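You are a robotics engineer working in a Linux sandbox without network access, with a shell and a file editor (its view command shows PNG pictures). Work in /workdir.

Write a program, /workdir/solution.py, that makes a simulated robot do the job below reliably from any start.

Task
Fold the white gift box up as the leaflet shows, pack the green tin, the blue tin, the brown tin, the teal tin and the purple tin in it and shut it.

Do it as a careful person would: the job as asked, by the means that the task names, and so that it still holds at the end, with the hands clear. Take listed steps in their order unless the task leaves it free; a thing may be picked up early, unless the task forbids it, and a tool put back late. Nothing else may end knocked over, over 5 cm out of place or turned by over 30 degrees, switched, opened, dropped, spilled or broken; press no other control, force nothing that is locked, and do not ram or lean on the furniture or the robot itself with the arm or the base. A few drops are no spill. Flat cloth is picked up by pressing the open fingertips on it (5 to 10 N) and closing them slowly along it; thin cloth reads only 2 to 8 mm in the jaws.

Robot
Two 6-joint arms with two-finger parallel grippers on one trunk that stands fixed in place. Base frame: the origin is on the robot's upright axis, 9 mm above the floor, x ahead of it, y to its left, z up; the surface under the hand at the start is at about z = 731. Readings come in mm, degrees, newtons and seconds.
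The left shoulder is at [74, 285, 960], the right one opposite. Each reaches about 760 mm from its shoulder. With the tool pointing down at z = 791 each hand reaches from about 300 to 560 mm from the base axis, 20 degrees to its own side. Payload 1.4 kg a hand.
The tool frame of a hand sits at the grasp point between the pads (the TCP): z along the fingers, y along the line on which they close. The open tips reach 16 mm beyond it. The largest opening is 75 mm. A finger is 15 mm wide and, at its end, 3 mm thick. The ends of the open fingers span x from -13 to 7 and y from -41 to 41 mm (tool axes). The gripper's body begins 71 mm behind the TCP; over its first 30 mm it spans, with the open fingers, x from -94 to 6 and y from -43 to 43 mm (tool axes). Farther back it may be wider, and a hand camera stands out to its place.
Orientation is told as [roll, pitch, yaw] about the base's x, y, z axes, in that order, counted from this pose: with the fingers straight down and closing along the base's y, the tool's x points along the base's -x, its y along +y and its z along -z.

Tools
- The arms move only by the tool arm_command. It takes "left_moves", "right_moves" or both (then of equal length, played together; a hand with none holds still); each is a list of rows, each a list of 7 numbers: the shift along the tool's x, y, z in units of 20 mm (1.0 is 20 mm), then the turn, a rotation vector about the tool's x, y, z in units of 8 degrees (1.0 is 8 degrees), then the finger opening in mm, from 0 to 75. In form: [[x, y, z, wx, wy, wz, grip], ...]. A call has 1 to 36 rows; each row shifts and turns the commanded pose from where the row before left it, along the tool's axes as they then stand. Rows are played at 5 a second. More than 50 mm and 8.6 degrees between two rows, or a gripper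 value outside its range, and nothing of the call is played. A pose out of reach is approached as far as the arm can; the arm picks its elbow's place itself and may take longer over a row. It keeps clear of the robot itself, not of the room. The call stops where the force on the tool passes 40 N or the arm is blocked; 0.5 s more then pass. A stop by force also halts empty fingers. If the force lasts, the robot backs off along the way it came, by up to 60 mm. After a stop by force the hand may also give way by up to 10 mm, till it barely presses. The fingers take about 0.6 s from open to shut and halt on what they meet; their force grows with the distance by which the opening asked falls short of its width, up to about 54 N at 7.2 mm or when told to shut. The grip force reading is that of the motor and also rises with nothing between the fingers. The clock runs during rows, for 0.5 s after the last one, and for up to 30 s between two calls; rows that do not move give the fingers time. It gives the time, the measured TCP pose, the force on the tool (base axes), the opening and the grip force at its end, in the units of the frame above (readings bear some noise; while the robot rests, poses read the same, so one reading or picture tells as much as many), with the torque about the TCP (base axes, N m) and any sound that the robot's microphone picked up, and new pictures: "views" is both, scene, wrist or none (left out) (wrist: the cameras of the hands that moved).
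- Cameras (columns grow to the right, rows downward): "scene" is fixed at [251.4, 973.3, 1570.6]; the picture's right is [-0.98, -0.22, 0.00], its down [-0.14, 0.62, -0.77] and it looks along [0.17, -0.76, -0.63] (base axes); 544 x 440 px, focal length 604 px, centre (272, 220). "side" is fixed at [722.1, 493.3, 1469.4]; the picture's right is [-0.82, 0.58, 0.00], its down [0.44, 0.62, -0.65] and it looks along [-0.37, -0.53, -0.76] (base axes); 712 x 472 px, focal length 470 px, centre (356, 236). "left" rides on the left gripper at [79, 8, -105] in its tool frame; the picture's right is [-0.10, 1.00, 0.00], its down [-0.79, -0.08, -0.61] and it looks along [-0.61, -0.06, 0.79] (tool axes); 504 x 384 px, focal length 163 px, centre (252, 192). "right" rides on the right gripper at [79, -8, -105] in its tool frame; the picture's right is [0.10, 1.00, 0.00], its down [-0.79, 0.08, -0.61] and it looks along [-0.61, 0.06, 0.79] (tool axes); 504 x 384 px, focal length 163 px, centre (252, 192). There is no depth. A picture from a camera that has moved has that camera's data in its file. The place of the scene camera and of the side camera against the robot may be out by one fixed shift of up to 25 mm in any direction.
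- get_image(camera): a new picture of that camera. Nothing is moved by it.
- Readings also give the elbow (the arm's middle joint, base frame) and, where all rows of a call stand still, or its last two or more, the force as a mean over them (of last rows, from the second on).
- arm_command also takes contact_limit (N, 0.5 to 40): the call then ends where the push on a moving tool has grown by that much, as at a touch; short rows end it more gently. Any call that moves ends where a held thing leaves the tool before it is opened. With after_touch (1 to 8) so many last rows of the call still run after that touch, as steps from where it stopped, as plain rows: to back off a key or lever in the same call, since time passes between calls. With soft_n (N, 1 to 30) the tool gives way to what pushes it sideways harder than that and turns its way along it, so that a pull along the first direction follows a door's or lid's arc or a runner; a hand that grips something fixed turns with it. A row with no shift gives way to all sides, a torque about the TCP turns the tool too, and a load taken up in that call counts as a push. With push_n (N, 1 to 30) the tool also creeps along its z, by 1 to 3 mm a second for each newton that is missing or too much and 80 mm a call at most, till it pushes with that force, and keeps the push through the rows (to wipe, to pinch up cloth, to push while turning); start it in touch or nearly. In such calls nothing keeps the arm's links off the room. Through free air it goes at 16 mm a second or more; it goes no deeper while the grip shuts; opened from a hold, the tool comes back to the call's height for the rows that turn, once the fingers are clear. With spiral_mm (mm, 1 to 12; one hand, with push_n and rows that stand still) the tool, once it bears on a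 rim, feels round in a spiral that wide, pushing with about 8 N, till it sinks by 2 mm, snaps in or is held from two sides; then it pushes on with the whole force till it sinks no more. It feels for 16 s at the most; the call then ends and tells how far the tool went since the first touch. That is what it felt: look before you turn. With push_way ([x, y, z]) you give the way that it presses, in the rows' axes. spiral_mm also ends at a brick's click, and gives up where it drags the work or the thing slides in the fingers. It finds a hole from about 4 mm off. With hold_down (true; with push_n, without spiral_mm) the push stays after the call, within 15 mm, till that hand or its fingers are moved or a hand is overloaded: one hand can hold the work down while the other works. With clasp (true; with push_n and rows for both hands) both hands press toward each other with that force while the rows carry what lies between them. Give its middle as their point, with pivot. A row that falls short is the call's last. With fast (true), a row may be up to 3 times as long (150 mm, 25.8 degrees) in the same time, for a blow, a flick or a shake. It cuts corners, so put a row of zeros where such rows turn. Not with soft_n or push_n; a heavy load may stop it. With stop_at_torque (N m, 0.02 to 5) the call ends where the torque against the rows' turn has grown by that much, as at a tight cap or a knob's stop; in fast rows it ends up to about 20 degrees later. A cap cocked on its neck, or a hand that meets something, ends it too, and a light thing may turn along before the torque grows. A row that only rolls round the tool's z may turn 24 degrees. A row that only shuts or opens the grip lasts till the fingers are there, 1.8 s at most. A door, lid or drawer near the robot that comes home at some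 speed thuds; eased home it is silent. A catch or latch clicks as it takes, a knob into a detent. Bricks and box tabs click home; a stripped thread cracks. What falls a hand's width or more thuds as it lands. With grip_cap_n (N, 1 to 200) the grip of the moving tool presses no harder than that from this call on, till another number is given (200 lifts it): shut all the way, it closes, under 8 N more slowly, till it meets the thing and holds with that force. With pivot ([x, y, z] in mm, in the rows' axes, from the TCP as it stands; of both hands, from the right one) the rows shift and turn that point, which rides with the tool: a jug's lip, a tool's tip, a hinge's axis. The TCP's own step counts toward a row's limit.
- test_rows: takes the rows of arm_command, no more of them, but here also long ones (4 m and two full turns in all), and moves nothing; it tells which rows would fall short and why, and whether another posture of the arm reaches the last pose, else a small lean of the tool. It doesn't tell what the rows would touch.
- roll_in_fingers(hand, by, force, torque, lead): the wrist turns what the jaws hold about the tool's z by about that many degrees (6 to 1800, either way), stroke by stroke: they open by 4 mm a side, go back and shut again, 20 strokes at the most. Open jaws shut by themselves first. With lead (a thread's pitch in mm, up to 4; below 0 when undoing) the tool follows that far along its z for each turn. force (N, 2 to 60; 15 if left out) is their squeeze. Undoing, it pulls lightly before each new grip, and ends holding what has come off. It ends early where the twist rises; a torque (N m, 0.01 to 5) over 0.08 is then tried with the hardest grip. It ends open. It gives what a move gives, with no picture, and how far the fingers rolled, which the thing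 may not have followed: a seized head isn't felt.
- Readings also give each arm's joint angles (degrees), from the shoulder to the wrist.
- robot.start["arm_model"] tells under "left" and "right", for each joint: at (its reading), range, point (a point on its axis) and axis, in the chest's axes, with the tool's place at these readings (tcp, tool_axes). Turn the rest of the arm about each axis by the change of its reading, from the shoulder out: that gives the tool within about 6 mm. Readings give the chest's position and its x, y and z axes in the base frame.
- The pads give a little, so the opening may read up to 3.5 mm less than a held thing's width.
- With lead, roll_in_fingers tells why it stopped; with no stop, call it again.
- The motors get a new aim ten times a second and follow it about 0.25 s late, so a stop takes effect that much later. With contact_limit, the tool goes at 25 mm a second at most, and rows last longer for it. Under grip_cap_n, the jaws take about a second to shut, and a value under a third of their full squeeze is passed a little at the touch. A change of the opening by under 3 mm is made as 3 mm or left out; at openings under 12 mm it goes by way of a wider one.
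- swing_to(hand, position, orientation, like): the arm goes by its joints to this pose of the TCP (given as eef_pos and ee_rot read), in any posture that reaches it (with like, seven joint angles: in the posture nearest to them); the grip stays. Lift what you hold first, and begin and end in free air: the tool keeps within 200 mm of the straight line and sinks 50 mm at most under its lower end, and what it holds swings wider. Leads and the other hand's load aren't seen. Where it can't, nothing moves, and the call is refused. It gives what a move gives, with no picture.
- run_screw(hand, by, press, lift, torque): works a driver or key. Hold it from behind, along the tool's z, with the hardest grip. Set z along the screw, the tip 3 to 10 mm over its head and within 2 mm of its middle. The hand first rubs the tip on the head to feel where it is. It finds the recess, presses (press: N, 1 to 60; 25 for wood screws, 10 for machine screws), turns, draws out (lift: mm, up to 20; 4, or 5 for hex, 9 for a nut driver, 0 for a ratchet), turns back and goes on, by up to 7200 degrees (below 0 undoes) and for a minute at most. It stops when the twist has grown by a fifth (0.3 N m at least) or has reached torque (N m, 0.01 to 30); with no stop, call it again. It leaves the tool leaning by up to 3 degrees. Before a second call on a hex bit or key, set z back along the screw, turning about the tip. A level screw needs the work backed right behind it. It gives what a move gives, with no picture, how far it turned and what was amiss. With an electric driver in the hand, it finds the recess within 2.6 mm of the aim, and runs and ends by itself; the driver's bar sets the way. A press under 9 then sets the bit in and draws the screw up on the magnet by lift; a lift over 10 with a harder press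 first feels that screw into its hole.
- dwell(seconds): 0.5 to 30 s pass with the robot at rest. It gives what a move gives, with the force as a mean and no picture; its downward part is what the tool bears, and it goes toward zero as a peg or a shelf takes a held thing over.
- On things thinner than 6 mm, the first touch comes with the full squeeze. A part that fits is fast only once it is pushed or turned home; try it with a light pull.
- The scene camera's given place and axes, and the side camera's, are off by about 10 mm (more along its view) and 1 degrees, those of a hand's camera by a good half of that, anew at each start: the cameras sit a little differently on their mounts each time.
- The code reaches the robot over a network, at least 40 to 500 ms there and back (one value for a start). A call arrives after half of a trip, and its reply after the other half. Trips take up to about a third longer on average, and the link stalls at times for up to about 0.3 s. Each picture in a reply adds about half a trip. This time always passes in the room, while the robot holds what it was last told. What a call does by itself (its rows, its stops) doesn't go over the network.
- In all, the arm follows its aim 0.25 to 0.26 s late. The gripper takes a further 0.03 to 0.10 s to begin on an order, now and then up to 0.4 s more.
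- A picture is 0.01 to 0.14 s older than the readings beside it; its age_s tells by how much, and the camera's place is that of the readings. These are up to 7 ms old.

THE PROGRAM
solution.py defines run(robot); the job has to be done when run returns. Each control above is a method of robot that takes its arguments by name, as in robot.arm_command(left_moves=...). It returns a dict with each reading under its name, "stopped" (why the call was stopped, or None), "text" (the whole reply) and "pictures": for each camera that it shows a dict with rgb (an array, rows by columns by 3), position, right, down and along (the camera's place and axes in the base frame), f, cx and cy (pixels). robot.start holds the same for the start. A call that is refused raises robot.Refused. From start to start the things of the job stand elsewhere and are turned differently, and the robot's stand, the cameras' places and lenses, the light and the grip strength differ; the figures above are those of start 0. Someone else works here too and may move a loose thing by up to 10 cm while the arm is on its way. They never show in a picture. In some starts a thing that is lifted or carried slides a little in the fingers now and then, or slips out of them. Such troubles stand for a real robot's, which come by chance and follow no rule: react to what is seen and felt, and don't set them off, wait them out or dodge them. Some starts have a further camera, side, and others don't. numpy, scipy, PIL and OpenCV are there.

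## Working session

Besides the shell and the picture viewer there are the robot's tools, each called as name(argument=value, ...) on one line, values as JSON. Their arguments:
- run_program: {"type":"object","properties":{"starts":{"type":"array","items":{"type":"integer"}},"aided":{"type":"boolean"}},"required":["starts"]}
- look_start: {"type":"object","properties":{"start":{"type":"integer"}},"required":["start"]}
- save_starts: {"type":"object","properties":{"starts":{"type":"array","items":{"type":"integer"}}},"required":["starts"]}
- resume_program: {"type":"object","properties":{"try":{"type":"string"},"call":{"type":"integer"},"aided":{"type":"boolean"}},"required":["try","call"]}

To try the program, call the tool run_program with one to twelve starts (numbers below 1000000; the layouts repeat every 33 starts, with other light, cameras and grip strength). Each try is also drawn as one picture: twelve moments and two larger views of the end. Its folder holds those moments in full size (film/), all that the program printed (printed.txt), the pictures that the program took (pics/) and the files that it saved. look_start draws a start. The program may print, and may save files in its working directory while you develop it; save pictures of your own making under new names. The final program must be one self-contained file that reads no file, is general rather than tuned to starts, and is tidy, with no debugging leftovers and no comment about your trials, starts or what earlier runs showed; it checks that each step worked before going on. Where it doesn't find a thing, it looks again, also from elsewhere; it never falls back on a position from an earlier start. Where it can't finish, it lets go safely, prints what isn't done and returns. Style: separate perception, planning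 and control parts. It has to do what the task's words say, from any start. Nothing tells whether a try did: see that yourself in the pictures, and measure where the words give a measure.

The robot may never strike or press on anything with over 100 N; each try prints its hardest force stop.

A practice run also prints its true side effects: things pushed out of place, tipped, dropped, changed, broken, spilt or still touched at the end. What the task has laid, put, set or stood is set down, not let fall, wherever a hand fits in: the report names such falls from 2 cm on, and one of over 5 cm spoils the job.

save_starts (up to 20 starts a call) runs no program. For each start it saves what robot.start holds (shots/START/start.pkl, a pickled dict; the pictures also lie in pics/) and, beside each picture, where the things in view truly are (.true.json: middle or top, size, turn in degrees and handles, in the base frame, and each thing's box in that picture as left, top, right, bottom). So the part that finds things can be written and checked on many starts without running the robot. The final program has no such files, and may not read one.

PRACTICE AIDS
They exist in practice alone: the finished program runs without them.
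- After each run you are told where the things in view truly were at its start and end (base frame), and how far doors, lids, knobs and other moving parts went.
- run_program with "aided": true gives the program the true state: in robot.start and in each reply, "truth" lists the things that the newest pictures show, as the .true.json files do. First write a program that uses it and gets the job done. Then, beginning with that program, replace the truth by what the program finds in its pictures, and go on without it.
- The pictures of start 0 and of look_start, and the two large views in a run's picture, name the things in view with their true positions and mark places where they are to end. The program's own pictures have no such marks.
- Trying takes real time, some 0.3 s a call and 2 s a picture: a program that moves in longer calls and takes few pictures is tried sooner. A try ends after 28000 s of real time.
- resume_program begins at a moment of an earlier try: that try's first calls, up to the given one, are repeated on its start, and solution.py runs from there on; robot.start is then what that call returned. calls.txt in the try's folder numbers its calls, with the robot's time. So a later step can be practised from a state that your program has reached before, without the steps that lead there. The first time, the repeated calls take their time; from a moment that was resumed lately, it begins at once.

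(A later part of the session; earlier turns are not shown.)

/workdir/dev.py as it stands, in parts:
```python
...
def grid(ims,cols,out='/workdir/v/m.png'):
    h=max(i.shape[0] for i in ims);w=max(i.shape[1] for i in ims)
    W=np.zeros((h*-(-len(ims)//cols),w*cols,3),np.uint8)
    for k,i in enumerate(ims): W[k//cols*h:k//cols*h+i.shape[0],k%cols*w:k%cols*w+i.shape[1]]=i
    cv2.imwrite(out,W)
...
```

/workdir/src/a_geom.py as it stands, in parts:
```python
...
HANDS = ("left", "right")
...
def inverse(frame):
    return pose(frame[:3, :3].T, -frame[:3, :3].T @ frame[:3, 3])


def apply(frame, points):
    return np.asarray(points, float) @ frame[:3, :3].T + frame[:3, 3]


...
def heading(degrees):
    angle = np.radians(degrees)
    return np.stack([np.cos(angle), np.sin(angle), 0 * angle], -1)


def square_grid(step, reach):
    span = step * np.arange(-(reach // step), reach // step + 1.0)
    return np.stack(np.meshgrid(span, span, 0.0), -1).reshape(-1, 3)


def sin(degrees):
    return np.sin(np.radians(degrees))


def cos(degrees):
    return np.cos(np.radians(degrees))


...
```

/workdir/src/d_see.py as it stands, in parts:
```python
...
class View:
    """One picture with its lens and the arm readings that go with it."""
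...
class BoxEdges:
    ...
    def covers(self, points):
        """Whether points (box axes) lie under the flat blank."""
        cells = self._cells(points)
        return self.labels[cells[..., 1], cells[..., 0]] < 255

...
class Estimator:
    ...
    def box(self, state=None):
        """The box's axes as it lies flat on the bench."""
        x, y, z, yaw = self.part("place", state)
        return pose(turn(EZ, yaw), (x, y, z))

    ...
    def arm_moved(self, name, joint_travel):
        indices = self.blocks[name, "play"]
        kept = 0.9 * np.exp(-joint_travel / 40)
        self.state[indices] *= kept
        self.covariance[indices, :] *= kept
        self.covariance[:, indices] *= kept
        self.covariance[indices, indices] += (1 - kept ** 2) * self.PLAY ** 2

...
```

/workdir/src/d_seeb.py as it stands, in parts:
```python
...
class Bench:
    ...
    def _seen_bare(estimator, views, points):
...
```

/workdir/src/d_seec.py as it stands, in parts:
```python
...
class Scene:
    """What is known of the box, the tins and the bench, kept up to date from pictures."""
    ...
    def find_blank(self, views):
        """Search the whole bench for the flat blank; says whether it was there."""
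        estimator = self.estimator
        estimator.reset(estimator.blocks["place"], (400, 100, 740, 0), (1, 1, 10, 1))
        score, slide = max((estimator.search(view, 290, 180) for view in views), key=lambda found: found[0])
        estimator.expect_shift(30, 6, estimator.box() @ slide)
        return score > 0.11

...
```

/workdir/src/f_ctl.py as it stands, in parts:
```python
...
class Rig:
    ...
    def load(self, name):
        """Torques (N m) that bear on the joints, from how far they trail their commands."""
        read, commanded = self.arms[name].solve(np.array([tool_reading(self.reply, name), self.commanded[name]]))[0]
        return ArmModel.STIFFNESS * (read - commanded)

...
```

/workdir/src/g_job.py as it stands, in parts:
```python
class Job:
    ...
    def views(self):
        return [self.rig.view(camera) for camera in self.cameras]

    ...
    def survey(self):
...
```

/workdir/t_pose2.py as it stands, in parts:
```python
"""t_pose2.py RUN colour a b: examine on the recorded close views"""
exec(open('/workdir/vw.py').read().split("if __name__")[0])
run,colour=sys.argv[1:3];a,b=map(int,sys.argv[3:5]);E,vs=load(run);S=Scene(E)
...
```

```bash
cd /workdir && cat src/e_tsteps.py
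```

```text
# The order of the folds, and where the box and the tins have to be for them.

class Step:
    """One fold: its strokes, the angles that it should leave and those that it must reach, the lists of angles to try
    when reading them, a place (x, y, yaw) of the box that suits the arms, the steps that prepare for it,
    whether the lid needs room above it, how often it is made while no click has been heard,
    other strokes to take turns with, and by how many degrees more it is worth a second try."""

    def __init__(self, label, strokes, leaves, least, scans, suits, *needs,
                 lifts_lid=False, silent_turns=0, otherwise=None, margin=0):
        self.label, self.strokes, self.leaves, self.least = label, strokes, leaves, dict(zip(leaves, least))
        self.scans, self.suits, self.needs, self.lifts_lid = scans, suits, needs, lifts_lid
        self.silent_turns, self.otherwise, self.margin = silent_turns, otherwise or strokes, margin

    def done(self, angles, clicks, margin):
        return (all(angles[name] >= angle + margin for name, angle in self.least.items())
                and (clicks >= 2 or self.silent_turns <= 0))


def scan(name, first, last, step=2):
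    return [{name: angle} for angle in np.arange(first, last, step)]


def lid_scan(backs, lids):
    return [dict(back=back, lid=slope - back) for back in backs for slope in range(0, 185, 2)
            if lids[0] <= slope - back <= lids[1]]


OPEN_LID = lid_scan(range(0, 71, 7), (0, 60))


def folding_steps():
    tray, lid, wings, last = (400, 70, 8), (400, 130, 5), (400, 20, 42), (400, 30, 0)
    ears = ("front ear+", "front ear-", "back ear+", "back ear-")
    hem = dict(front=90, inner=98, rim=82)
    locked = {**hem, **dict.fromkeys((*OPPOSITE, *ears[:2]), 90)}
    fronts = [[hem] + [dict(front=front, rim=min(bend, 70), inner=max(bend - 70, 0))
                       for front, bend in product(range(0, 81, 5), range(0, 141, 10))]]
    fronts += [scan(name, 56, 92) for name in OPPOSITE]
    steps = []

    def add(*details, **more):
        steps.append(Step(*details, **more))
        return steps[-1]

    def add_side(name, least, loosening):
        return add(f"raising {name}", partial(raise_side, name), {name: 80}, [least],
                   [scan(name, 0, 100)], tray, loosening)

    first = add("loosening side+", partial(loosen_side, "side+"), {"side+": 12, "side-": 1}, [6],
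                [scan("side+", 0, 40), scan("side-", 0, 60)], tray, lifts_lid=True)
    raising = add_side("side+", 70, first)
    second = add("loosening side-", partial(loosen_side, "side-"), {"side-": 12, "side+": 74}, [6],
                 [scan("side-", 0, 40), scan("side+", 0, 90)], tray, raising, lifts_lid=True)
    add_side("side+", 78, first)
    add_side("side-", 77, second)
    folding = [add(f"folding {name}", partial(fold_ear, name), {name: 82}, [65],
                   [scan(name, -12, 120, 3)], tray, margin=12) for name in ears]
    raising = add("raising the front wall", raise_front, dict(front=55, rim=32, inner=2), [18, 15], fronts, tray)
    bending = add("bending the wall's top in", bend_rim, dict(rim=70, front=30, inner=2), [56], fronts, tray, raising)
    rolling = add("rolling the front wall over", roll_front, locked, [82, 82], fronts, tray, bending)
    add("pressing the tabs home", press_rim, locked, [82, 82], fronts, tray, rolling,
        silent_turns=3, otherwise=roll_front)
    loosening = add("loosening the lid", loosen_lid, {"lid": 10}, [-10],
                    [scan("lid", 0, 30, 1), *(step.scans[0] for step in folding[2:])], lid, lifts_lid=True, margin=14)
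    raising = add("raising the back wall", raise_back, {"back": 42, "lid": 20}, [22],
                  [OPEN_LID], lid, loosening, *folding[2:], lifts_lid=True, margin=7)
    for name in ("wing+", "wing-"):
        add(f"folding {name}", partial(fold_wing, name), {name: 93, "back": 40, "lid": 16}, [87],
            [OPEN_LID, scan(name, -12, 130, 3)], wings, raising)
    add("folding the flap", fold_flap, {"flap": 80, "back": 38, "lid": 14}, [60],
        [OPEN_LID, scan("flap", -12, 125, 3)], last, margin=6)
    add("shutting the lid", shut_lid, {"back": 88, "lid": 92}, [82, 85], [lid_scan(range(10, 91, 8), (6, 94))], last)
    return steps


def plan_step(planner, step):
    """The strokes of the working hand and of the helping one, if any, and their cost."""
    if step.lifts_lid and apply(planner.box, LID_OUTLINE)[:, 0].min() < CHEST[1, 0] + 5:
        raise OutOfReach("the lid lies under the robot's chest")
    options, *helping = step.strokes(planner.angles)
    return planner.best_pair(options, *helping) if helping else planner.best_alone(options)


def step_cost(planner, step):
    with suppress(OutOfReach):
        return plan_step(planner, step)[2]
    return 14.0


def box_body(edges, angles):
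    """Points all over the box, in its own axes."""
    frames = panel_frames(angles)
    rims = [apply(frame, edges.points[edges.panel == index][::4]) for index, frame in enumerate(frames.values())]
    return np.vstack(rims + [apply(frames[name], PANELS[name].outline.mean(0) + square_grid(50, 50))
                             for name in ("floor", "lid")])


def placed(places, points):
    """Points of the box at each of several places (x, y, z, yaw)."""
    ahead, left = heading(places[:, 3:]), heading(places[:, 3:] + 90)
    return places[:, None, :3] + points[:, :1] * ahead + points[:, 1:2] * left + points[:, 2:] * EZ


def vacant_places(bench, here, body, steps):
    """Places where the box would stand on the bench, clear of all but the tins, and how badly each suits the arms."""
    places = here + np.array(list(product(range(-180, 181, 10), range(-300, 301, 20), [0], range(-72, 73, 4))))
    unsuited = (((places[:, [0, 1, 3]] - steps[0].suits) / (60, 110, 17)) ** 2).sum(1)
    fit = (unsuited < 9) & (bench.inset(placed(places, square_grid(85, 85))).min(1) > 0)
    if any(step.lifts_lid for step in steps):
        ahead = placed(places, LID_OUTLINE)[..., 0].min(1) - CHEST[1, 0]
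        fit, unsuited = fit & (ahead > 12), unsuited + np.interp(ahead, (12, 32), (1.5, 0))
    for points in np.array_split(body, 10):
        fit[fit] = bench.room(placed(places[fit], points)).min(1) > 0
    fit[np.abs(places - here).sum(1).argmin()] = True
    return places[fit], unsuited[fit]


def better_place(scene, steps):
    """A place of the box where these steps can be made, above all the first. Gives its pose,
    the tins that are in the way, and the points that they have to keep clear of."""
    estimator, bench, colours = scene.estimator, scene.bench, list(scene.loose)
    here, angles = estimator.part("place"), estimator.angles()
    body = box_body(estimator.edges, angles)
    places, unsuited = vacant_places(bench, here, body, steps)
    fingers = vec(0, -205 if angles["front"] < 45 else -135, 0) + np.outer((-45, 0, 45), EX)

    def gaps(at, points):
        points = placed(at, points)
        room = np.minimum(bench.room(points), block_distance(points, *CHEST) - 10).min(1)
        return np.column_stack([room] + [np.linalg.norm(points - scene.loose[colour], axis=-1).min(1) - TIN_RADIUS
                                         for colour in colours])

    shares = np.linspace(0, 1, 7)
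    on_the_way = np.min([gaps(here + share * (places - here), body) for share in shares[1:]], 0)
    blocked = on_the_way < np.minimum(10, gaps(here[None], body) - 3)
    blocked[:, 1:] |= gaps(places, fingers)[:, 1:] < 10
    effort = 0.8 * blocked[:, 1:].sum(1) + np.linalg.norm((places - here) / (300, 300, 1, 120), axis=1)
    order, best = np.where(blocked[:, 0], np.inf, unsuited + 1.5 * effort), (np.inf, None)
    for tried in range(40):
        index = order.argmin()
        if np.isinf(order[index]) or best[0] < 0.8 + 0.2 * tried:
            break
        box, bent, total = pose(turn(EZ, places[index, 3]), places[index, :3]), angles, effort[index]
        moved = list(compress(colours, blocked[index, 1:]))
        for step, weight in zip(steps, [3] + [2 if len(steps) <= 4 else 0.5] * len(steps)):
            if total < best[0]:
                total += weight * max(0, step_cost(Planner(scene, moved, box, bent), step) - EASY)
                bent = {**bent, **step.leaves}
        if total < best[0]:
            with suppress(OutOfReach):
                total += max(0, box_move(Planner(scene, moved), box)[2] - EASY)
                best = min(best, (total, index))
        order += 2 * np.exp(-(((places - places[index]) / (30, 50, 1, 11)) ** 2).sum(1))
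        order[index] = np.inf
    if best[1] is None:
        raise OutOfReach("there is no better place for the box")
    goal = places[best[1]]
    swept = np.vstack([*placed(here + np.outer(shares, goal - here), body), *placed(goal[None], fingers)])
    return pose(turn(EZ, goal[3]), goal[:3]), list(compress(colours, blocked[best[1], 1:])), swept


def box_move(planner, goal):
    """The strokes that bring the box to a pose, and their cost. The flat blank follows two hands better than one."""
    slide = inverse(planner.box) @ goal
    if planner.angles["front"] >= 82:
        return planner.best_alone(carry_tray(slide))
    with suppress(OutOfReach):
        strokes = planner.best_pair(*(slide_blank(slide, places, 50, 6)
                                      for places in ((-165, -118, -50), (180, 240, 295))))
        if strokes[2] < FAIR + 1:
            return strokes
    choice = planner.best(slide_blank(slide, (-50, 0, 60), 70, 10))
    return choice, None, choice.cost + FAIR


def tin_parking(scene, colour, swept, near):
    """A stroke that sets a tin down on a free spot near a point, clear of the swept points."""
    bench, planner = scene.bench, Planner(scene, [colour])
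    spots = apply(bench.frame, square_grid(20, 600))
    spots = spots[(bench.inset(spots) > 40) & (bench.room(spots) > 42) & (spots[:, 0] > 220)]
    spots = spots[np.argsort(np.linalg.norm(spots - near, axis=1))]
    to_box = inverse(planner.box)
    for points, room in ((swept * (1, 1, 0), 60), (np.reshape(scene.tins(), (-1, 3)) * (1, 1, 0), 72)):
        spots = spots[np.linalg.norm(spots[:, None] * (1, 1, 0) - points, axis=-1).min(1) > room]
    carry = partial(right_tin, to_box[:3, :3] @ unit(scene.on_edge[colour])) if colour in scene.on_edge else carry_tin
    while len(spots):
        choices = planner.rank(carry(*apply(to_box, [scene.loose[colour], spots[0]]), planner.angles["side+"] > 45),
                               keep=1)
        if choices and choices[0].cost < FAIR:
            return choices[0]
        spots = spots[np.linalg.norm(spots - spots[0], axis=1) > 50]
    raise OutOfReach(f"there is nowhere to put the {colour} tin")


def free_spots(packed):
    """The spots of the floor that are left, each shifted as little as the tins beside it call for."""
    spots = []
    for spot in TIN_SPOTS:
        near = spot + square_grid(2, 8)
        for taken in packed.values():
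            near = near[np.linalg.norm(near - taken, axis=1) > 2 * TIN_RADIUS + 7]
        if len(near):
            spots.append(near[np.linalg.norm(near - spot, axis=1).argmin()])
    return spots


def tin_drag(scene, colour):
    """A stroke that draws a tin toward the robot over bare bench or, within the box, onto a free spot."""
    planner, start, options = Planner(scene, [colour]), scene.loose[colour], []
    inside = apply(inverse(planner.box), start)
    if np.abs(inside).max() < HALF_WIDTH:
        shifts = [(spot - inside) * (1, 1, 0) for spot in free_spots(scene.packed)]
        return planner.best([option for shift in shifts
                             for option in drag_tin(inside, shift, np.linalg.norm(shift) / 30)])
    hindrances = np.vstack([planner.tins, np.c_[apply(planner.box, square_grid(48, 96)), np.full(25, 15)]])
    for direction, length in product(range(110, 251, 10), (45, 90)):
        shift = length * heading(direction)
        way = start + np.outer(np.linspace(0, 1, 9), shift)
        room = np.minimum(scene.bench.room(way), sphere_gaps(way[:, None], vec(0), hindrances))
        if room.min() > min(TIN_RADIUS + 8, room[0] - 3) and scene.bench.inset(way[-1]) > 40:
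            gain = np.subtract(*[min(np.linalg.norm((end - arm.base)[:2]) for arm in planner.arms.values())
                                 for end in way[[0, -1]]])
            options += drag_tin(inside, shift @ planner.box[:3, :3],
                                (90 - gain) / 40 + np.exp((TIN_RADIUS - room[-1]) / 25))
    return planner.best(options)


def tin_packing(scene, colour):
    """A stroke that sets a tin on a free spot of the floor, or first on its bottom in front of the box
    or, where none does, one that brings it within reach."""
    planner = Planner(scene, [colour])
    if colour in scene.on_edge:
        with suppress(OutOfReach):
            body = apply(planner.box, box_body(scene.estimator.edges, planner.angles))
            return tin_parking(scene, colour, body, apply(planner.box, (0, -200, 0)))
        return tin_drag(scene, colour)
    start = apply(inverse(planner.box), scene.loose[colour])
    choices = planner.rank([option for spot in free_spots(scene.packed) for option in carry_tin(start, spot, True)],
                           keep=1)
    choices = [choice for choice in choices if choice.cost < FAIR]
    if not choices:
        return tin_drag(scene, colour)
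    return min(choices, key=lambda choice: choice.cost + (choice.goal[0] + choice.goal[1] / 2) / 150)


def tin_lookout(scene, colour):
    """Where a hand's camera has a close view of a tin."""
    planner = Planner(scene)
    over = Mark(apply(inverse(planner.box), scene.loose[colour] + 100 * EZ), TIPS, OPEN)
    return planner.best([Option([over], attitudes(range(-120, 121, 15), (0, 15, 30, 42)), (), script=None)])


def lookouts(planner, target, spots):
    """Options that put the fingertips on one of these spots (base axes, the first preferred)
    with a point in clear view of the hand's camera."""
    options, to_box = [], inverse(planner.box)
    for spot in spots:
        sight = target - spot
        facing, pitch = azimuth(sight), np.clip(azimuth((120 - sight[2], np.hypot(*sight[:2]) + 80)) - 25, 0, 30)
        poses = attitudes(facing * vec(1, 0.7, 0.3), pitch * vec(1, 0.5, 0),
                          cost=lambda f, p, _: abs(f - facing) / 80 + (pitch - p) / 40)
        options.append(Option([Mark(apply(to_box, spot), TIPS, OPEN, swing=to_box[:3, :3])], poses, (),
                              np.linalg.norm(spot - spots[0]) / 150))
    return options


def resting_place(planner, hand, eyes, others):
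    """Where a hand waits: aside, with the box in view, and hiding little of it from the fixed cameras."""
    side = 1 if hand == "left" else -1
    spots = [vec(x, side * y + 20, planner.box[2, 3] + height) for height in (240, 330)
             for x, y in [*product((330, 270, 390), (390, 460, 310)), (200, 560), (130, 580)]]
    corners = np.vstack([apply(planner.box @ frame, PANELS[name].outline)
                         for name, frame in panel_frames(planner.angles).items()])

    def cost(choice):
        centres, radii = planner.arms[hand].hull(choice.tools[-1], OPEN)
        return choice.cost + 12 * np.mean([behind_spheres(unit(corners - eye), centres - eye, radii) for eye in eyes])

    choices = planner.rank(lookouts(planner, apply(planner.box, (0, 15 + 75 * side, 0)), spots), [hand], others, keep=2)
    if not choices:
        raise Trouble(f"the {hand} hand has nowhere to wait")
    return min(choices, key=cost)


EASY, FAIR = 2.2, 3.2
```

```bash
cd /workdir && cat src/d_seeb.py | sed -n 70,146p; cat t_plan.py; cat vw.py
```

```text
    eye = apply(box, view.in_box[:3, 3])
    sight = tin_middle(find_tin(estimator, view, colour, place, 48)[0], UPRIGHT) - eye

    def fit(height, tilt):
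        lift = tin_middle(0, tilt)
        foot = eye + sight * (box[2, 3] + height + lift[2] - eye[2]) / sight[2] - lift
        return *find_tin(estimator, view, colour, foot, 20, tilt, 0.2), tilt

    usual = fit(CARD / 2, UPRIGHT)
    other = max([fit(TIN_HEIGHT + CARD / 2, UPRIGHT)] + [fit(CARD / 2, tilt) for tilt in ON_EDGE], key=itemgetter(1))
    return (other if other[1] > max(0.52, usual[1]) + doubt else usual)[::2]


def label_way(estimator, view, foot, tilt):
    """The way that the patchy label of a tin on its edge faces: the longer, the more squarely an end is seen."""
    camera, middle = estimator.box() @ view.in_box, tin_middle(foot, tilt)
    facing = unit(camera[:3, 3] - middle) @ tilt[:, 2]
    ring = middle + (16 * heading(np.arange(0, 361, 20)) + np.sign(facing) * TIN_HEIGHT / 2 * EZ) @ tilt.T
    colours = sample(view.colour, view.project(apply(inverse(camera), ring)))
    changes = np.linalg.norm(np.diff(unit(colours), axis=0), axis=1)
    return tilt[:, 2] * facing ** 3 * np.sign(np.percentile(changes, 65) - 0.045)


class Bench:
    """A plan of the bench top, made while the blank lies flat: its near edge and the things that stand on it.
    Its axes have their origin on the edge in front of the robot, x across the bench."""

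    CELL, CORNER, SHAPE = 5.0, vec(-100, -900, 0), (170, 340, 76)
    HEIGHT_BY_WIDTH = (0, 45, 50), (0, 90, 280)

    def __init__(self, estimator, views, tins):
        self.frame = self._near_edge(estimator, views)
        cells = np.moveaxis(np.indices(self.SHAPE[:2] + (1,))[..., 0], 0, -1)
        local = self.CORNER + self.CELL * cells
        points = apply(self.frame, local)
        ours = estimator.edges.covers(apply(inverse(estimator.box()), points))
        for tin in tins:
            ours |= np.linalg.norm(points - tin, axis=-1) < TIN_RADIUS + 6
        clear = self._seen_bare(estimator, views, points) | ndimage.binary_dilation(ours, iterations=2)
        taken = ndimage.binary_opening(~clear & (local[..., 0] > 10) & (points[..., 0] > CHEST[1, 0] + 30),
                                       np.ones((4, 6)))
        inward = ndimage.distance_transform_edt(taken, (self.CELL, 1e4))
        solid = np.interp(inward, *self.HEIGHT_BY_WIDTH)[..., None] > self.CELL * np.arange(self.SHAPE[2])
        self.distances = ndimage.distance_transform_edt(~solid, self.CELL).astype(np.float32)

    def room(self, points):
        """How far points are from the things on the bench."""
        cells = np.rint((apply(inverse(self.frame), points) - self.CORNER) / self.CELL).astype(int)
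        return self.distances[tuple(np.moveaxis(np.clip(cells, 0, np.subtract(self.SHAPE, 1)), -1, 0))]

    def inset(self, points):
        """How far points lie behind the near edge."""
        return apply(inverse(self.frame), points)[..., 0]

    def _near_edge(self, estimator, views):
        level = estimator.box()[2, 3]
        points = (square_grid(self.CELL, 500) + (400, 0, level)).reshape(201, 201, 3)
        bare = points[self._seen_bare(estimator, views, points)]
        best = (-np.inf, None)
        for angle in np.arange(-60, 60, 0.5):
            counts = np.histogram(bare @ heading(angle), np.arange(0, 500, 2.5))[0]
            rise = np.convolve(counts, np.r_[np.ones(10), -2 * np.ones(10)], "valid")
            if rise.max() > best[0]:
                best = (rise.max(), pose(turn(EZ, angle), 2.5 * (rise.argmax() + 8) * heading(angle) + level * EZ))
        return best[1]

    @staticmethod
    def _seen_bare(estimator, views, points):
        card = estimator.edges.covers(apply(inverse(estimator.box()), points))
        border, bare = ndimage.binary_dilation(card, iterations=6) & ~card, np.zeros(card.shape, bool)
        for view in views:
            local = apply(inverse(estimator.box() @ view.in_box), points)
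            tint = sample(masked(coolness(view.colour), estimator.hidden(view)), view.project(local))
            tints = [tint[region & np.isfinite(tint)] for region in (card, border)]
            if min(map(len, tints)) > 50:
                bare |= ndimage.binary_erosion(tint > np.mean([np.median(values) for values in tints]))
        return bare
"""t_plan.py RUN,ck[,x,y,yaw] ... : plan view"""
exec(open('/workdir/pl.py').read().split("if __name__")[0])
def planview(S,goals=(),tag=''):
    E=S.estimator;k=.5;P=lambda p:(int((650-p[1])*k),int((850-p[0])*k))
    yy,xx=np.meshgrid(650-np.arange(600)/k,850-np.arange(400)/k);pts=np.dstack([xx,yy,0*xx+E.box()[2,3]])
    I=np.full((400,600,3),230,np.uint8);I[S.bench.inset(pts)<0]=150;I[(xx<160)&(abs(yy)<450)]-=40;I[S.bench.room(pts)<1]=(90,90,200);I[S.bench.room(pts+100*EZ)<1]=(40,40,120)
    for B,col in [(E.box(),(0,0,0))]+[(g,(0,150,0)) for g in goals]:
        for n,F in panel_frames(E.angles()).items(): cv2.polylines(I,[np.array([P(p) for p in apply(B@F,PANELS[n].outline)])],True,col,1)
    for c,p in S.loose.items(): cv2.circle(I,P(p),12,(200,0,0),1);cv2.putText(I,c[:2],(P(p)[0]-8,P(p)[1]+4),0,.4,(200,0,0))
    cv2.putText(I,tag,(3,14),0,.5,(0,0,0));return I
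if __name__=='__main__':
    ims=[]
    for a in sys.argv[1:]:
        r,k,*g=a.split(',');S,E,c=ck(r,k);g=list(map(float,g));ims.append(planview(S,[pose(turn(EZ,g[2]),(*g[:2],0))] if g else [],r))
    grid(ims,2)
exec(open('/workdir/dev.py').read())
def load(run):
    d=sorted(glob.glob(f'/workdir/runs/{run}*'))[0] if not run.startswith('/') else run
    start,vs=pickle.load(open(d+'/views.pkl','rb'));return Estimator({h:ArmModel(h,start) for h in HANDS}),vs
def mk(E,p,state=True):
    v=View(p['name'],dict(p['pic'],rgb=cv2.imdecode(p['png'],1)),p['joints'],p['gaps'])
    if state: E.state,E.covariance=p['state'].copy(),p['cov'].astype(float)
    v.in_box=E._camera_in_box(v);return v
def draw(E,v,angles=None,size=420,names=None,pad=25):
    a={**E.angles(),**(angles or {})};o=E._outline(v,E.hidden(v),v.in_box,a.values());F=panel_frames(a)
    P=v.project(apply(inverse(v.in_box),np.vstack([apply(F[n],PANELS[n].outline) for n in names or PANELS])));H,W=v.grey.shape
    lo=np.clip(P.min(0)-pad,0,(W-20,H-20)).astype(int);hi=np.clip(P.max(0)+pad,lo+19,(W,H)).astype(int);k=size/(hi-lo).max()
    I=cv2.resize(v.rgb[lo[1]:hi[1],lo[0]:hi[0],::-1],None,fx=k,fy=k,interpolation=cv2.INTER_CUBIC)
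    for p,c in zip(o.pixels,o.on_card): cv2.circle(I,tuple(int(round(x)) for x in (p-lo+.5)*k-.5),0 if size<400 else 1,(255,100,0) if c else (0,255,0),-1)
    return I
if __name__=='__main__' and len(sys.argv)>2:
    E,vs=load(sys.argv[1]);a,b=map(int,sys.argv[2:4]);ims=[];names=sys.argv[4].split(',') if len(sys.argv)>4 else None
    for p in vs:
        if a<=p['n']<=b:
            v=mk(E,p);q=vs[min(p['k']+1,len(vs)-1)]
            for k,x in p['ang'].items(): E.expect_angle(k,x,2)
            S=Scene(E);S.loose,S.packed=p['loose'],p['packed'];ql=S.follow_box(v);I=draw(E,v,names=names);cv2.putText(I,f"{p['n']} {p['name']} {ql:.2f}",(3,14),0,.5,(0,255,255));ims.append(I)
    grid(ims,min(3,len(ims)))
```

View /workdir/runs/121_start267/film.png

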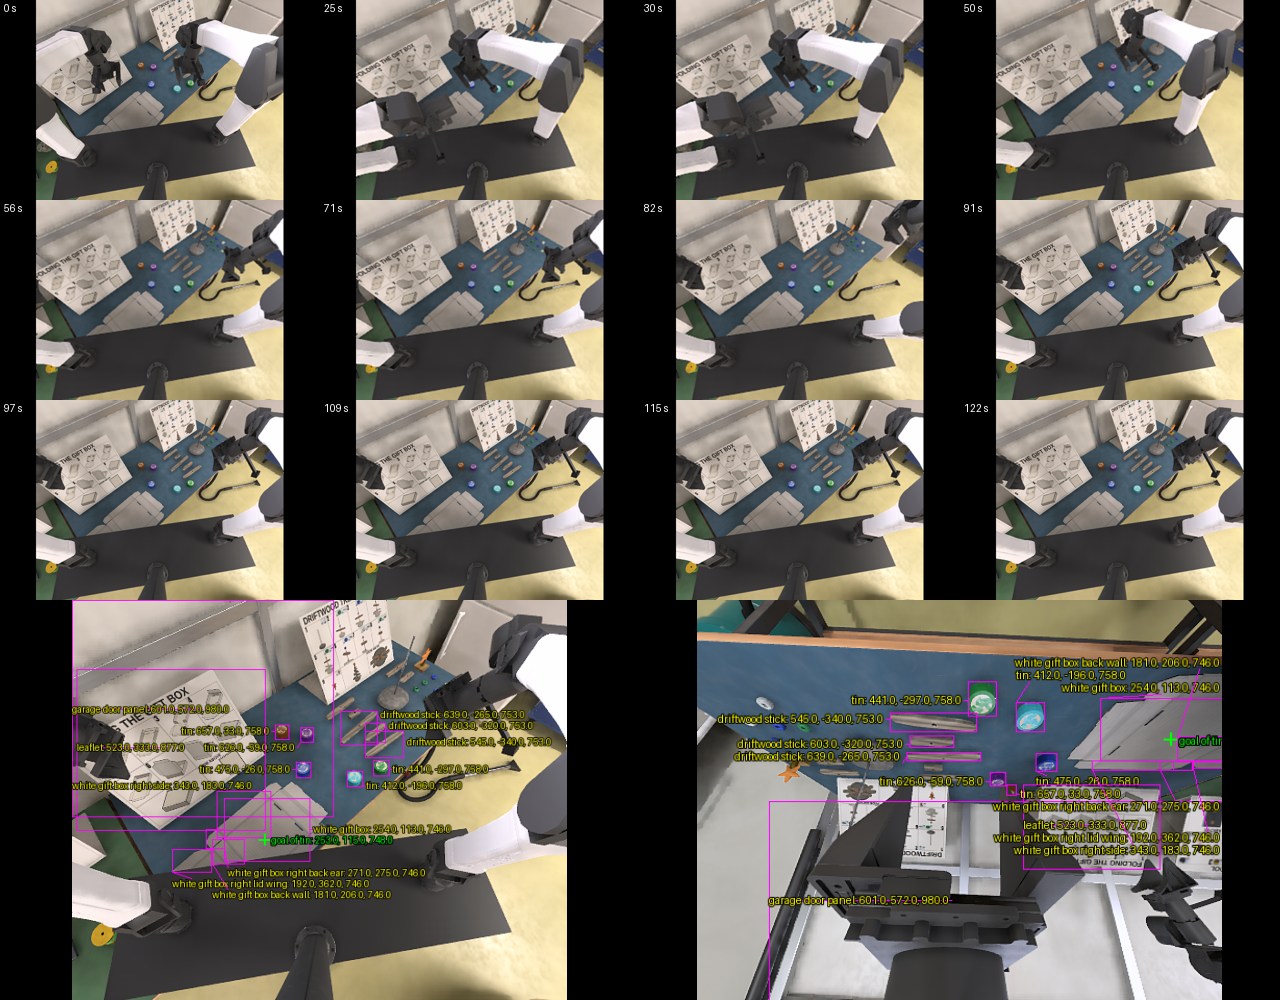

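```bash
cd /workdir && cat pl.py | head -30; ls -d runs/* | python3 -c "
import sys,re,os
for l in sys.stdin:
    l=l.strip();n=int(l.split('start')[1])
    if n%33 in(3,11) and os.path.exists(l+'/0.ck'): print(l,n%33,end='; ')
"; grep -n "CHEST\b" src/*.py | head; grep -n "LID_OUTLINE" src/*.py | head -2
```

```text
exec(open('/workdir/dev.py').read())
exec(open('/workdir/exp/harness.py').read().split('class Spy')[0])
def ck(run,k):
    c=pickle.load(open(f'/workdir/runs/{run}/{k}.ck','rb'));E=Estimator({h:ArmModel(h,c['start']) for h in HANDS});E.state,E.covariance=c['E']
    S=Scene(E);B=S.bench=Bench.__new__(Bench);B.frame=c['frame'];B.distances=c['dist'].astype('f4');S.loose,S.packed=c['tins'];return S,E,c
ST=folding_steps()
if __name__=='__main__' and len(sys.argv)>3:
  for run in sys.argv[3:]:
    S,E,c=ck(run,sys.argv[1]);a=E.angles();print(run,f0(E.part('place')))
    for i in range(int(sys.argv[1]),int(sys.argv[2])+1):
        try: x,h,cost=plan_step(Planner(S,angles=a),ST[i]);print('  ',i,f'{cost:.1f}',fpr(x),'|',h and fpr(h))
        except Trouble as t: print('  ',i,t)
        a={**a,**ST[i].leaves}
runs/099_start69 3; runs/099_start77 11; runs/103_start102 3; runs/103_start110 11; runs/115_start201 3; runs/115_start209 11; runs/121_start267 3; runs/121_start275 11; src/b_arm.py:9:CHEST = vec((-160, -450, 800), (160, 450, 850))
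src/d_see.py:302:        faces = (CHEST + vec([-8], [8]) - inverse(to_camera)[:3, 3])[:, None, None] / (rays @ to_camera[:3, :3] + 1e-9)
src/d_seeb.py:109:        taken = ndimage.binary_opening(~clear & (local[..., 0] > 10) & (points[..., 0] > CHEST[1, 0] + 30),
src/e_plan.py:120:    TRUNK = [CHEST, (vec(-80, -25, 0), vec(-15, 25, 1500)),
src/e_tsteps.py:81:    if step.lifts_lid and apply(planner.box, LID_OUTLINE)[:, 0].min() < CHEST[1, 0] + 5:
src/e_tsteps.py:113:        ahead = placed(places, LID_OUTLINE)[..., 0].min(1) - CHEST[1, 0]
src/e_tsteps.py:132:        room = np.minimum(bench.room(points), block_distance(points, *CHEST) - 10).min(1)
src/c_box.py:57:LID_OUTLINE = np.vstack([PANELS[name].outline for name in ("wing+", "wing-", "flap")])
src/e_tsteps.py:81:    if step.lifts_lid and apply(planner.box, LID_OUTLINE)[:, 0].min() < CHEST[1, 0] + 5:
```

```bash
cd /workdir && python3 t_plan.py 121_start267,0 115_start201,0 103_start102,0 099_start69,0 && for r in 115_start201 103_start102 099_start69; do grep -m3 goal runs/$r/printed.txt; done
```

```text
  goal [398 73 5] ['teal', 'blue']
  goal [403 39 41] []
  goal [403 25 1] []
  goal [397 75 6] ['blue', 'teal']
  goal [394 80 6] []
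  goal [412 167 8] []
  goal [433 -7 9] ['teal', 'blue']
  goal [412 110 9] []
```

View /workdir/v/m.png

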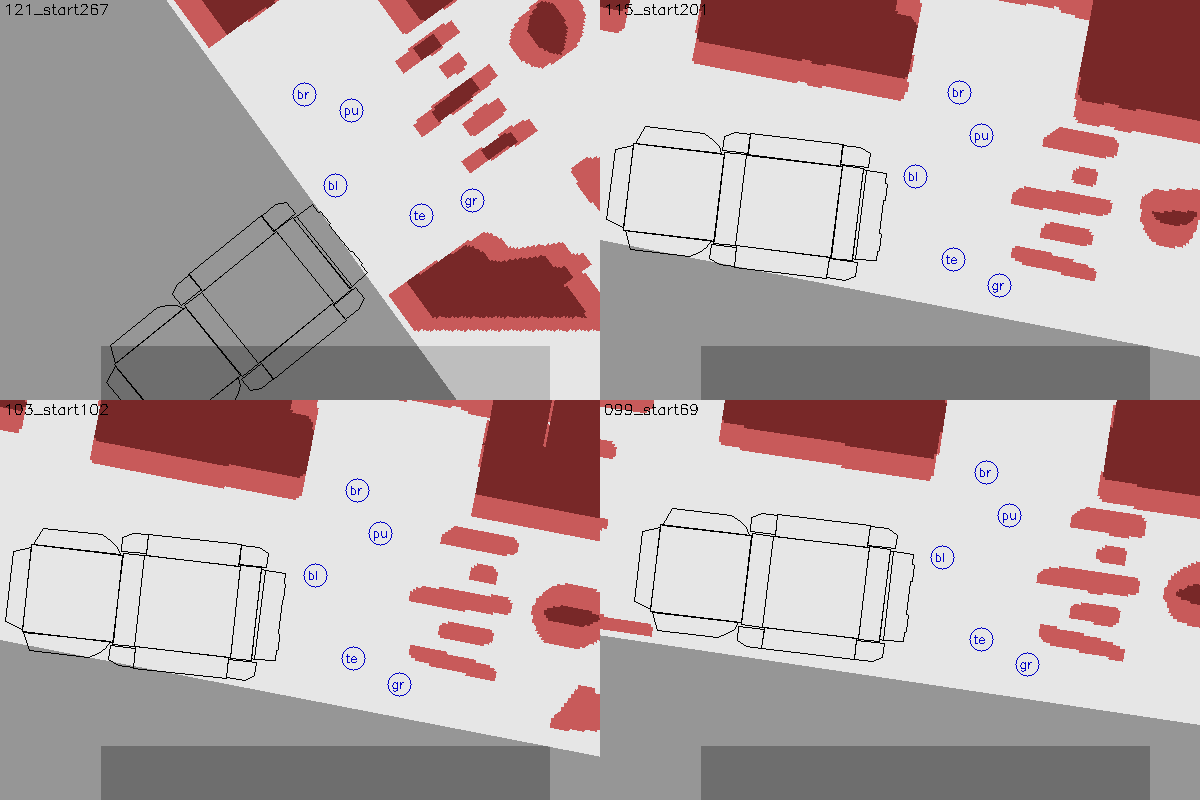

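```bash
cd /workdir && cat src/d_seec.py | sed -n 1,75p; cat dev.py; ls -d runs/*/0.ck | wc -l; nproc
```

```text
POOR_FIT, GOOD_FIT = 0.38, 0.6


class Scene:
    """What is known of the box, the tins and the bench, kept up to date from pictures."""

    def __init__(self, estimator):
        self.estimator, self.bench, self.surveyed = estimator, None, []
        self.loose, self.packed, self.on_edge, self.setbacks = {}, {}, {}, []

    def tin_places(self):
        """Where the tins' feet are, in base axes."""
        return {**self.loose, **{colour: apply(self.estimator.box(), spot) for colour, spot in self.packed.items()}}

    def tins(self, without=()):
        return [place for colour, place in self.tin_places().items() if colour not in without]

    def find_blank(self, views):
        """Search the whole bench for the flat blank; says whether it was there."""
        estimator = self.estimator
        estimator.reset(estimator.blocks["place"], (400, 100, 740, 0), (1, 1, 10, 1))
        score, slide = max((estimator.search(view, 290, 180) for view in views), key=lambda found: found[0])
        estimator.expect_shift(30, 6, estimator.box() @ slide)
        return score > 0.11

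    def survey(self, views):
        """Take in pictures of the flat blank, and draw up the bench and the tins from all so far."""
        estimator = self.estimator
        for view in sorted(views, key=lambda view: -estimator.search(view, 72, 12)[0]):
            if view.name in HANDS:
                estimator.see_fingers(view)
            score, slide = estimator.search(view, 72, 12)
            if score > 0.06 and estimator.see_box(view, slide) > 0.6:
                self.surveyed.append(view)
        self.loose = find_tins(estimator, self.surveyed, TIN_HUES, self._everywhere())
        self.bench = Bench(estimator, self.surveyed, self.loose.values())

    def follow_box(self, view, without=()):
        """Take in a picture of the box where it is thought to be; gives the share of edges that fit."""
        self.estimator.clutter = tin_spheres(self.tins())
        self.estimator.expect_shift(1.5, 0.7)
        view.fit = self.estimator.see_box(view, without=without)
        return view.fit

    def other_places(self, views, reach=120, swing=45, without=()):
        """The pictures that seem to show the box elsewhere, each with the pose that it suggests."""
        estimator, places = self.estimator, []
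        estimator.clutter = tin_spheres(self.tins())
        for view in views:
            here = estimator.search(view, 0, 0, without)[0]
            there, slide = estimator.search(view, reach, swing, without)
            if there > here + 0.1:
                places.append((view, estimator.box() @ slide))
        return places

    def find_box(self, views, without=()):
        """Take in several pictures of the box; says whether it was there.
        A new place that one picture suggests has to be borne out by the others."""
        estimator = self.estimator
        state, covariance = estimator.state, estimator.covariance

        def support(leading=None, box=None):
            estimator.state, estimator.covariance = state.copy(), covariance.copy()
            if leading:
                estimator.expect_shift(25, 6, box)
            for view in sorted(views, key=lambda view: view is not leading):
                self.follow_box(view, without)
            fits = np.array([view.fit if view.fit > GOOD_FIT else self.follow_box(view, without) for view in views])
            if leading and ((fits > GOOD_FIT).sum() < 2 or self.bench.room(box[:3, 3]) < 40):
                return -np.inf
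            return np.nansum(fits - 0.5) - 0.1 * bool(leading)

        for search in ((120, 45, without), (264, 72)):
import pickle,sys,glob,json,time
for f in sorted(glob.glob('/workdir/src/*.py')): exec(compile(open(f).read(),f,'exec'))
np.set_printoptions(suppress=True,precision=1,linewidth=200)
def draw_last(E,k=2):
    v,hid,o,fits=E.last
    I=cv2.resize(v.rgb[...,::-1],None,fx=k,fy=k,interpolation=cv2.INTER_CUBIC)
    for p,f,c in zip(o.pixels,fits,o.on_card):
        cv2.circle(I,tuple(int(round(x)) for x in (p+.5)*k-.5),1,((255,200,0) if c else (0,255,0)) if f else ((255,0,255) if c else (0,0,255)),-1)
    return I
def grid(ims,cols,out='/workdir/v/m.png'):
    h=max(i.shape[0] for i in ims);w=max(i.shape[1] for i in ims)
    W=np.zeros((h*-(-len(ims)//cols),w*cols,3),np.uint8)
    for k,i in enumerate(ims): W[k//cols*h:k//cols*h+i.shape[0],k%cols*w:k%cols*w+i.shape[1]]=i
    cv2.imwrite(out,W)
def draw_hull(pic,arms,tools,gaps,k=1.5):
    I=cv2.resize(np.asarray(pic['rgb'])[...,::-1],None,fx=k,fy=k);I=(255*(I/255.)**.6).astype(np.uint8);C=inverse(camera_pose(pic))
    for h in tools:
        c,r=arms[h].hull(tools[h],gaps[h]);c=apply(C,c)
        for p,rr in list(zip(c,r))[28:]:
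            if p[2]>50: cv2.circle(I,(int(k*(pic['cx']+pic['f']*p[0]/p[2])),int(k*(pic['cy']+pic['f']*p[1]/p[2]))),int(k*pic['f']*rr/p[2]),(0,255,0) if h=='left' else (0,0,255),1)
    return I
94
2
```

```bash
cd /workdir && cat > t_stand.py <<'EOF'
import pickle,glob,numpy as np,os
out={}
for d in sorted(glob.glob('runs/*/0.ck')):
    d=os.path.dirname(d);n=int(d.split('start')[1])
    if not os.path.exists(d+'/calls.pkl') or not os.path.exists(d+'/views.pkl'): continue
    try: c=pickle.load(open(d+'/0.ck','rb'))
    except Exception: continue
    T={t['name']:t for t in c['start'].get('truth',[])}
    for x in pickle.load(open(d+'/calls.pkl','rb'))[:200]:
        for t in x[3].get('truth',[]): T.setdefault(t['name'],t)
    if 'stone tree base' not in T or 'white gift box' not in T: continue
    s,b=T['stone tree base'],T['white gift box'];a=s['yaw']+90;h=np.array([np.cos(np.radians(a)),np.sin(np.radians(a))]);F=c['frame']
    out[n]=(d,a,np.array(s['centre'][:2])@h,np.degrees(np.arctan2(F[1,0],F[0,0])),np.hypot(*F[:2,3]),b['centre'][:2],b['yaw'])
for n,v in sorted(out.items(),key=lambda kv:(kv[0]%33,kv[0])): print(f'{n%33}:{n} a{v[1]:.0f}/{v[3]:.0f} d{v[4]:.0f}({v[2]-v[4]:.0f}) b{v[5][0]:.0f},{v[5][1]:.0f},{v[6]:.0f}',end=' | ')
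pickle.dump(out,open('/tmp/stands.pkl','wb'))
EOF
python3 t_stand.py | fold -w 230
```

```text
0:33 a-11/-10 d190(245) b331,12,-9 | 0:165 a-11/-10 d190(245) b331,12,-9 | 2:2 a0/0 d168(244) b355,39,-1 | 3:69 a-11/-8 d280(256) b474,215,-7 | 3:102 a-11/-11 d240(247) b434,274,-7 | 3:201 a-11/-11 d240(247) b434,274,-7 | 4:4 a-3/
-2 d202(249) b376,1,25 | 4:37 a-3/-2 d205(247) b376,1,25 | 4:136 a-3/-0 d202(249) b376,1,25 | 4:202 a-3/-2 d208(244) b376,1,25 | 5:170 a-4/-4 d195(247) b378,47,-2 | 6:39 a5/4 d275(233) b488,249,15 | 6:72 a5/5 d280(228) b488,249,15
 | 6:105 a5/4 d275(233) b488,249,15 | 6:204 a5/5 d275(233) b488,249,15 | 6:270 a5/4 d272(235) b488,249,15 | 7:172 a42/42 d270(254) b283,291,39 | 9:75 a-1/2 d222(268) b447,173,-11 | 9:174 a-1/2 d215(276) b447,173,-11 | 9:273 a-1/3 
d220(271) b447,174,-11 | 11:110 a30/30 d158(252) b278,198,47 | 11:209 a30/30 d158(252) b278,198,47 | 11:275 a30/30 d158(252) b278,198,47 | 12:144 a-9/-9 d175(254) b357,147,-24 | 12:177 a-9/-10 d178(252) b357,147,-24 | 13:145 a-12/
-11 d192(251) b396,85,10 | 14:14 a2/3 d152(258) b323,41,13 | 14:47 a2/2 d158(253) b323,41,13 | 15:81 a5/5 d232(257) b464,189,3 | 15:279 a5/9 d208(282) b464,189,3 | 16:115 a-6/-6 d293(244) b502,-14,19 | 17:17 a-8/-8 d202(235) b397,
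7,1 | 22:154 a5/5 d182(252) b322,139,1 | 23:155 a-9/-7 d175(243) b328,74,-9 | 24:156 a1/2 d168(257) b386,190,-6 | 24:189 a1/2 d162(262) b386,190,-6 | 25:124 a-8/-8 d272(231) b487,22,-2 | 25:223 a-8/-6 d262(241) b487,22,-2 | 28:127
 a-6/-6 d298(245) b487,117,-6 | 28:226 a-6/-5 d298(245) b487,117,-6 | 28:292 a-6/-5 d298(245) b487,117,-6 | 30:162 a14/16 d158(248) b295,111,26 | 31:130 a13/14 d228(257) b416,241,38 | 31:229 a13/14 d228(257) b416,241,38 | 
```

```bash
cd /workdir && cat > t_edge.py <<'EOF'
import sys;args=sys.argv[1:];sys.argv=sys.argv[:1]
exec(open('/workdir/vw.py').read())
import os
def surveyed(d):
    E,vs=load('/workdir/'+d);n0=pickle.load(open(d+'/0.ck','rb'))['spy']['n'];vs=[p for p in vs if p['n']<=n0]
    S=Scene(E);V=[View(p['name'],dict(p['pic'],rgb=cv2.imdecode(p['png'],1)),p['joints'],p['gaps']) for p in vs]
    k=sum(p['n']==0 for p in vs);S.find_blank(V[:k])
    global Bench
    B=Bench;Bench=lambda *a:None
    ft=globals()['find_tins'];globals()['find_tins']=lambda *a:{}
    for g in (V[:k],V[k:k+2],V[k+2:k+4],V[k+4:]):
        for h in HANDS: E.arm_moved(h,40)
        S.survey(g)
    Bench=B;globals()['find_tins']=ft;return S,E
if __name__=='__main__':
  for d in args:
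    f='/tmp/edge_'+os.path.basename(d)+'.pkl'
    if os.path.exists(f): continue
    try: S,E=surveyed(d)
    except Exception as e: print(d,repr(e)[:80]);continue
    pts=(square_grid(5,500)+(400,0,E.box()[2,3])).reshape(201,201,3)
    pickle.dump((pts.astype('f4'),[Bench._seen_bare(E,[v],pts) for v in S.surveyed],E.edges.covers(apply(inverse(E.box()),pts)),E.box()),open(f,'wb'))
EOF
L=$(ls -d runs/{103,108,112,115,121}_*); A=$(echo $L | tr ' ' '\n' | awk 'NR%2'); B=$(echo $L | tr ' ' '\n' | awk 'NR%2==0'); time ( OMP_NUM_THREADS=1 python3 t_edge.py $A & OMP_NUM_THREADS=1 python3 t_edge.py $B; wait ); ls /tmp/edge_* | wc -l
```

```text
runs/103_start108 FileNotFoundError(2, 'No such file or directory')
51
real	7m18.575s
user	13m53.262s
sys	0m11.968s
```

```bash
cd /workdir && cat > t_edge2.py <<'EOF'
exec(open('/workdir/dev.py').read())
ST=pickle.load(open('/tmp/stands.pkl','rb'));TR={n%33:(v[1],v[2]-250) for n,v in ST.items()}
def old(pts,bare,card,box):
    b=pts[bare];best=(-np.inf,)
    for a in np.arange(-60,60,.5):
        c=np.histogram(b@heading(a),np.arange(0,500,2.5))[0];r=np.convolve(c,np.r_[np.ones(10),-2*np.ones(10)],'valid')
        best=max(best,(r.max(),a,2.5*(r.argmax()+8)))
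    return best
def new(pts,bare,card,box,second=False):
    res=[];mid=apply(box,[(0,0,0),(0,230,0)])
    for a in np.arange(-60,60,.5):
        D=np.arange(0,500,2.5)
        behind,before=[np.convolve(np.histogram(pts[m]@heading(a),D)[0],np.ones(10),'valid') for m in (bare|card,bare&~card)]
        r=np.where(D[10:-10]<(mid@heading(a)).min()-30,behind[10:]-2*before[:-10],-1e9)
        res.append((r.max(),a,D[r.argmax()+8]))
    b=max(res);return b+(max(r for r in res if abs(r[1]-b[1])>8)[0],)
ims=[]
for f in sorted(glob.glob('/tmp/edge_*')):
    pts,bs,card,box=pickle.load(open(f,'rb'));bare=np.any(bs,0);n=int(f.split('start')[1][:-4]);t=(31,163) if n==267 else TR.get(n%33,(np.nan,np.nan))
    o,w=old(pts,bare,card,box),new(pts,bare,card,box)
    if np.isnan(t[0]): t=o[1:]
    print(f'{n}: {o[1]-t[0]:.0f},{o[2]-t[1]:.0f} > {w[1]-t[0]:.0f},{w[2]-t[1]:.0f} s{w[0]:.0f}/{w[3]:.0f}',end=' | ')
    if n in (267,279,273,110,172,204,223,219):
        I=np.zeros((201,201,3),np.uint8);I[bare]=(200,120,0);I[card]+=np.uint8((50,100,200))
        for r,c in((o,(0,0,255)),(w,(0,255,0))): I[abs(pts@heading(r[1])-r[2])<3]=c
        ims.append(cv2.resize(I[::-1,::-1],None,fx=1.5,fy=1.5))
grid(ims,4)
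EOF
python3 t_edge2.py | fold -w 230
```

```text
102: 0,3 > 0,3 s818/489 | 105: -1,17 > -1,17 s547/413 | 110: 0,-2 > 0,0 s919/400 | 115: 0,6 > 0,6 s874/441 | 117: 0,0 > 0,0 s965/494 | 118: 0,0 > 0,0 s911/458 | 120: 0,0 > 0,0 s794/267 | 124: -0,19 > -0,19 s905/460 | 126: 0,0 > -0
,2 s876/564 | 127: 0,5 > 0,5 s476/428 | 130: 1,-7 > 1,-4 s941/432 | 136: 2,1 > 2,3 s823/470 | 142: 0,0 > 0,0 s667/325 | 144: 0,-4 > 0,-4 s727/600 | 145: 1,-1 > 1,1 s836/383 | 154: 0,-2 > 0,-2 s825/688 | 155: 2,7 > 1,10 s805/577 | 
156: 0,-7 > 0,-7 s844/541 | 158: 0,0 > 0,0 s736/300 | 161: 0,0 > 4,252 s445/326 | 162: 2,2 > 1,5 s823/501 | 165: 1,5 > 1,5 s713/543 | 170: 0,3 > 0,3 s899/332 | 172: 0,-4 > 0,-2 s636/581 | 173: 0,0 > 0,0 s904/276 | 174: 4,-26 > 4,-
26 s574/429 | 177: -0,-2 > -0,-2 s650/606 | 180: 0,-5 > 0,-5 s410/381 | 184: 0,0 > 0,0 s897/457 | 189: 0,-12 > 0,-12 s684/499 | 194: 0,0 > 0,0 s906/352 | 201: 0,3 > 0,3 s950/479 | 202: 1,6 > 1,6 s856/436 | 204: 0,17 > 0,17 s890/40
9 | 209: -0,-2 > -0,-2 s934/406 | 214: 1,9 > 1,9 s626/412 | 216: 0,0 > 0,2 s890/511 | 219: 0,0 > 0,0 s899/239 | 223: 2,9 > 2,9 s471/442 | 226: 1,5 > 1,5 s461/404 | 229: 1,-7 > 1,-7 s742/412 | 267: -85,80 > -10,12 s597/536 | 270: -
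1,17 > -1,17 s696/424 | 272: 0,0 > 0,0 s871/330 | 273: 4,-21 > 4,-21 s618/440 | 275: -0,-2 > -0,-2 s893/425 | 279: 4,-32 > 6,205 s434/381 | 282: 0,0 > 0,0 s947/481 | 285: 0,0 > 0,0 s936/299 | 292: 1,5 > 1,5 s479/402 | 295: 1,-7 > 
1,-7 s935/392 | 
```

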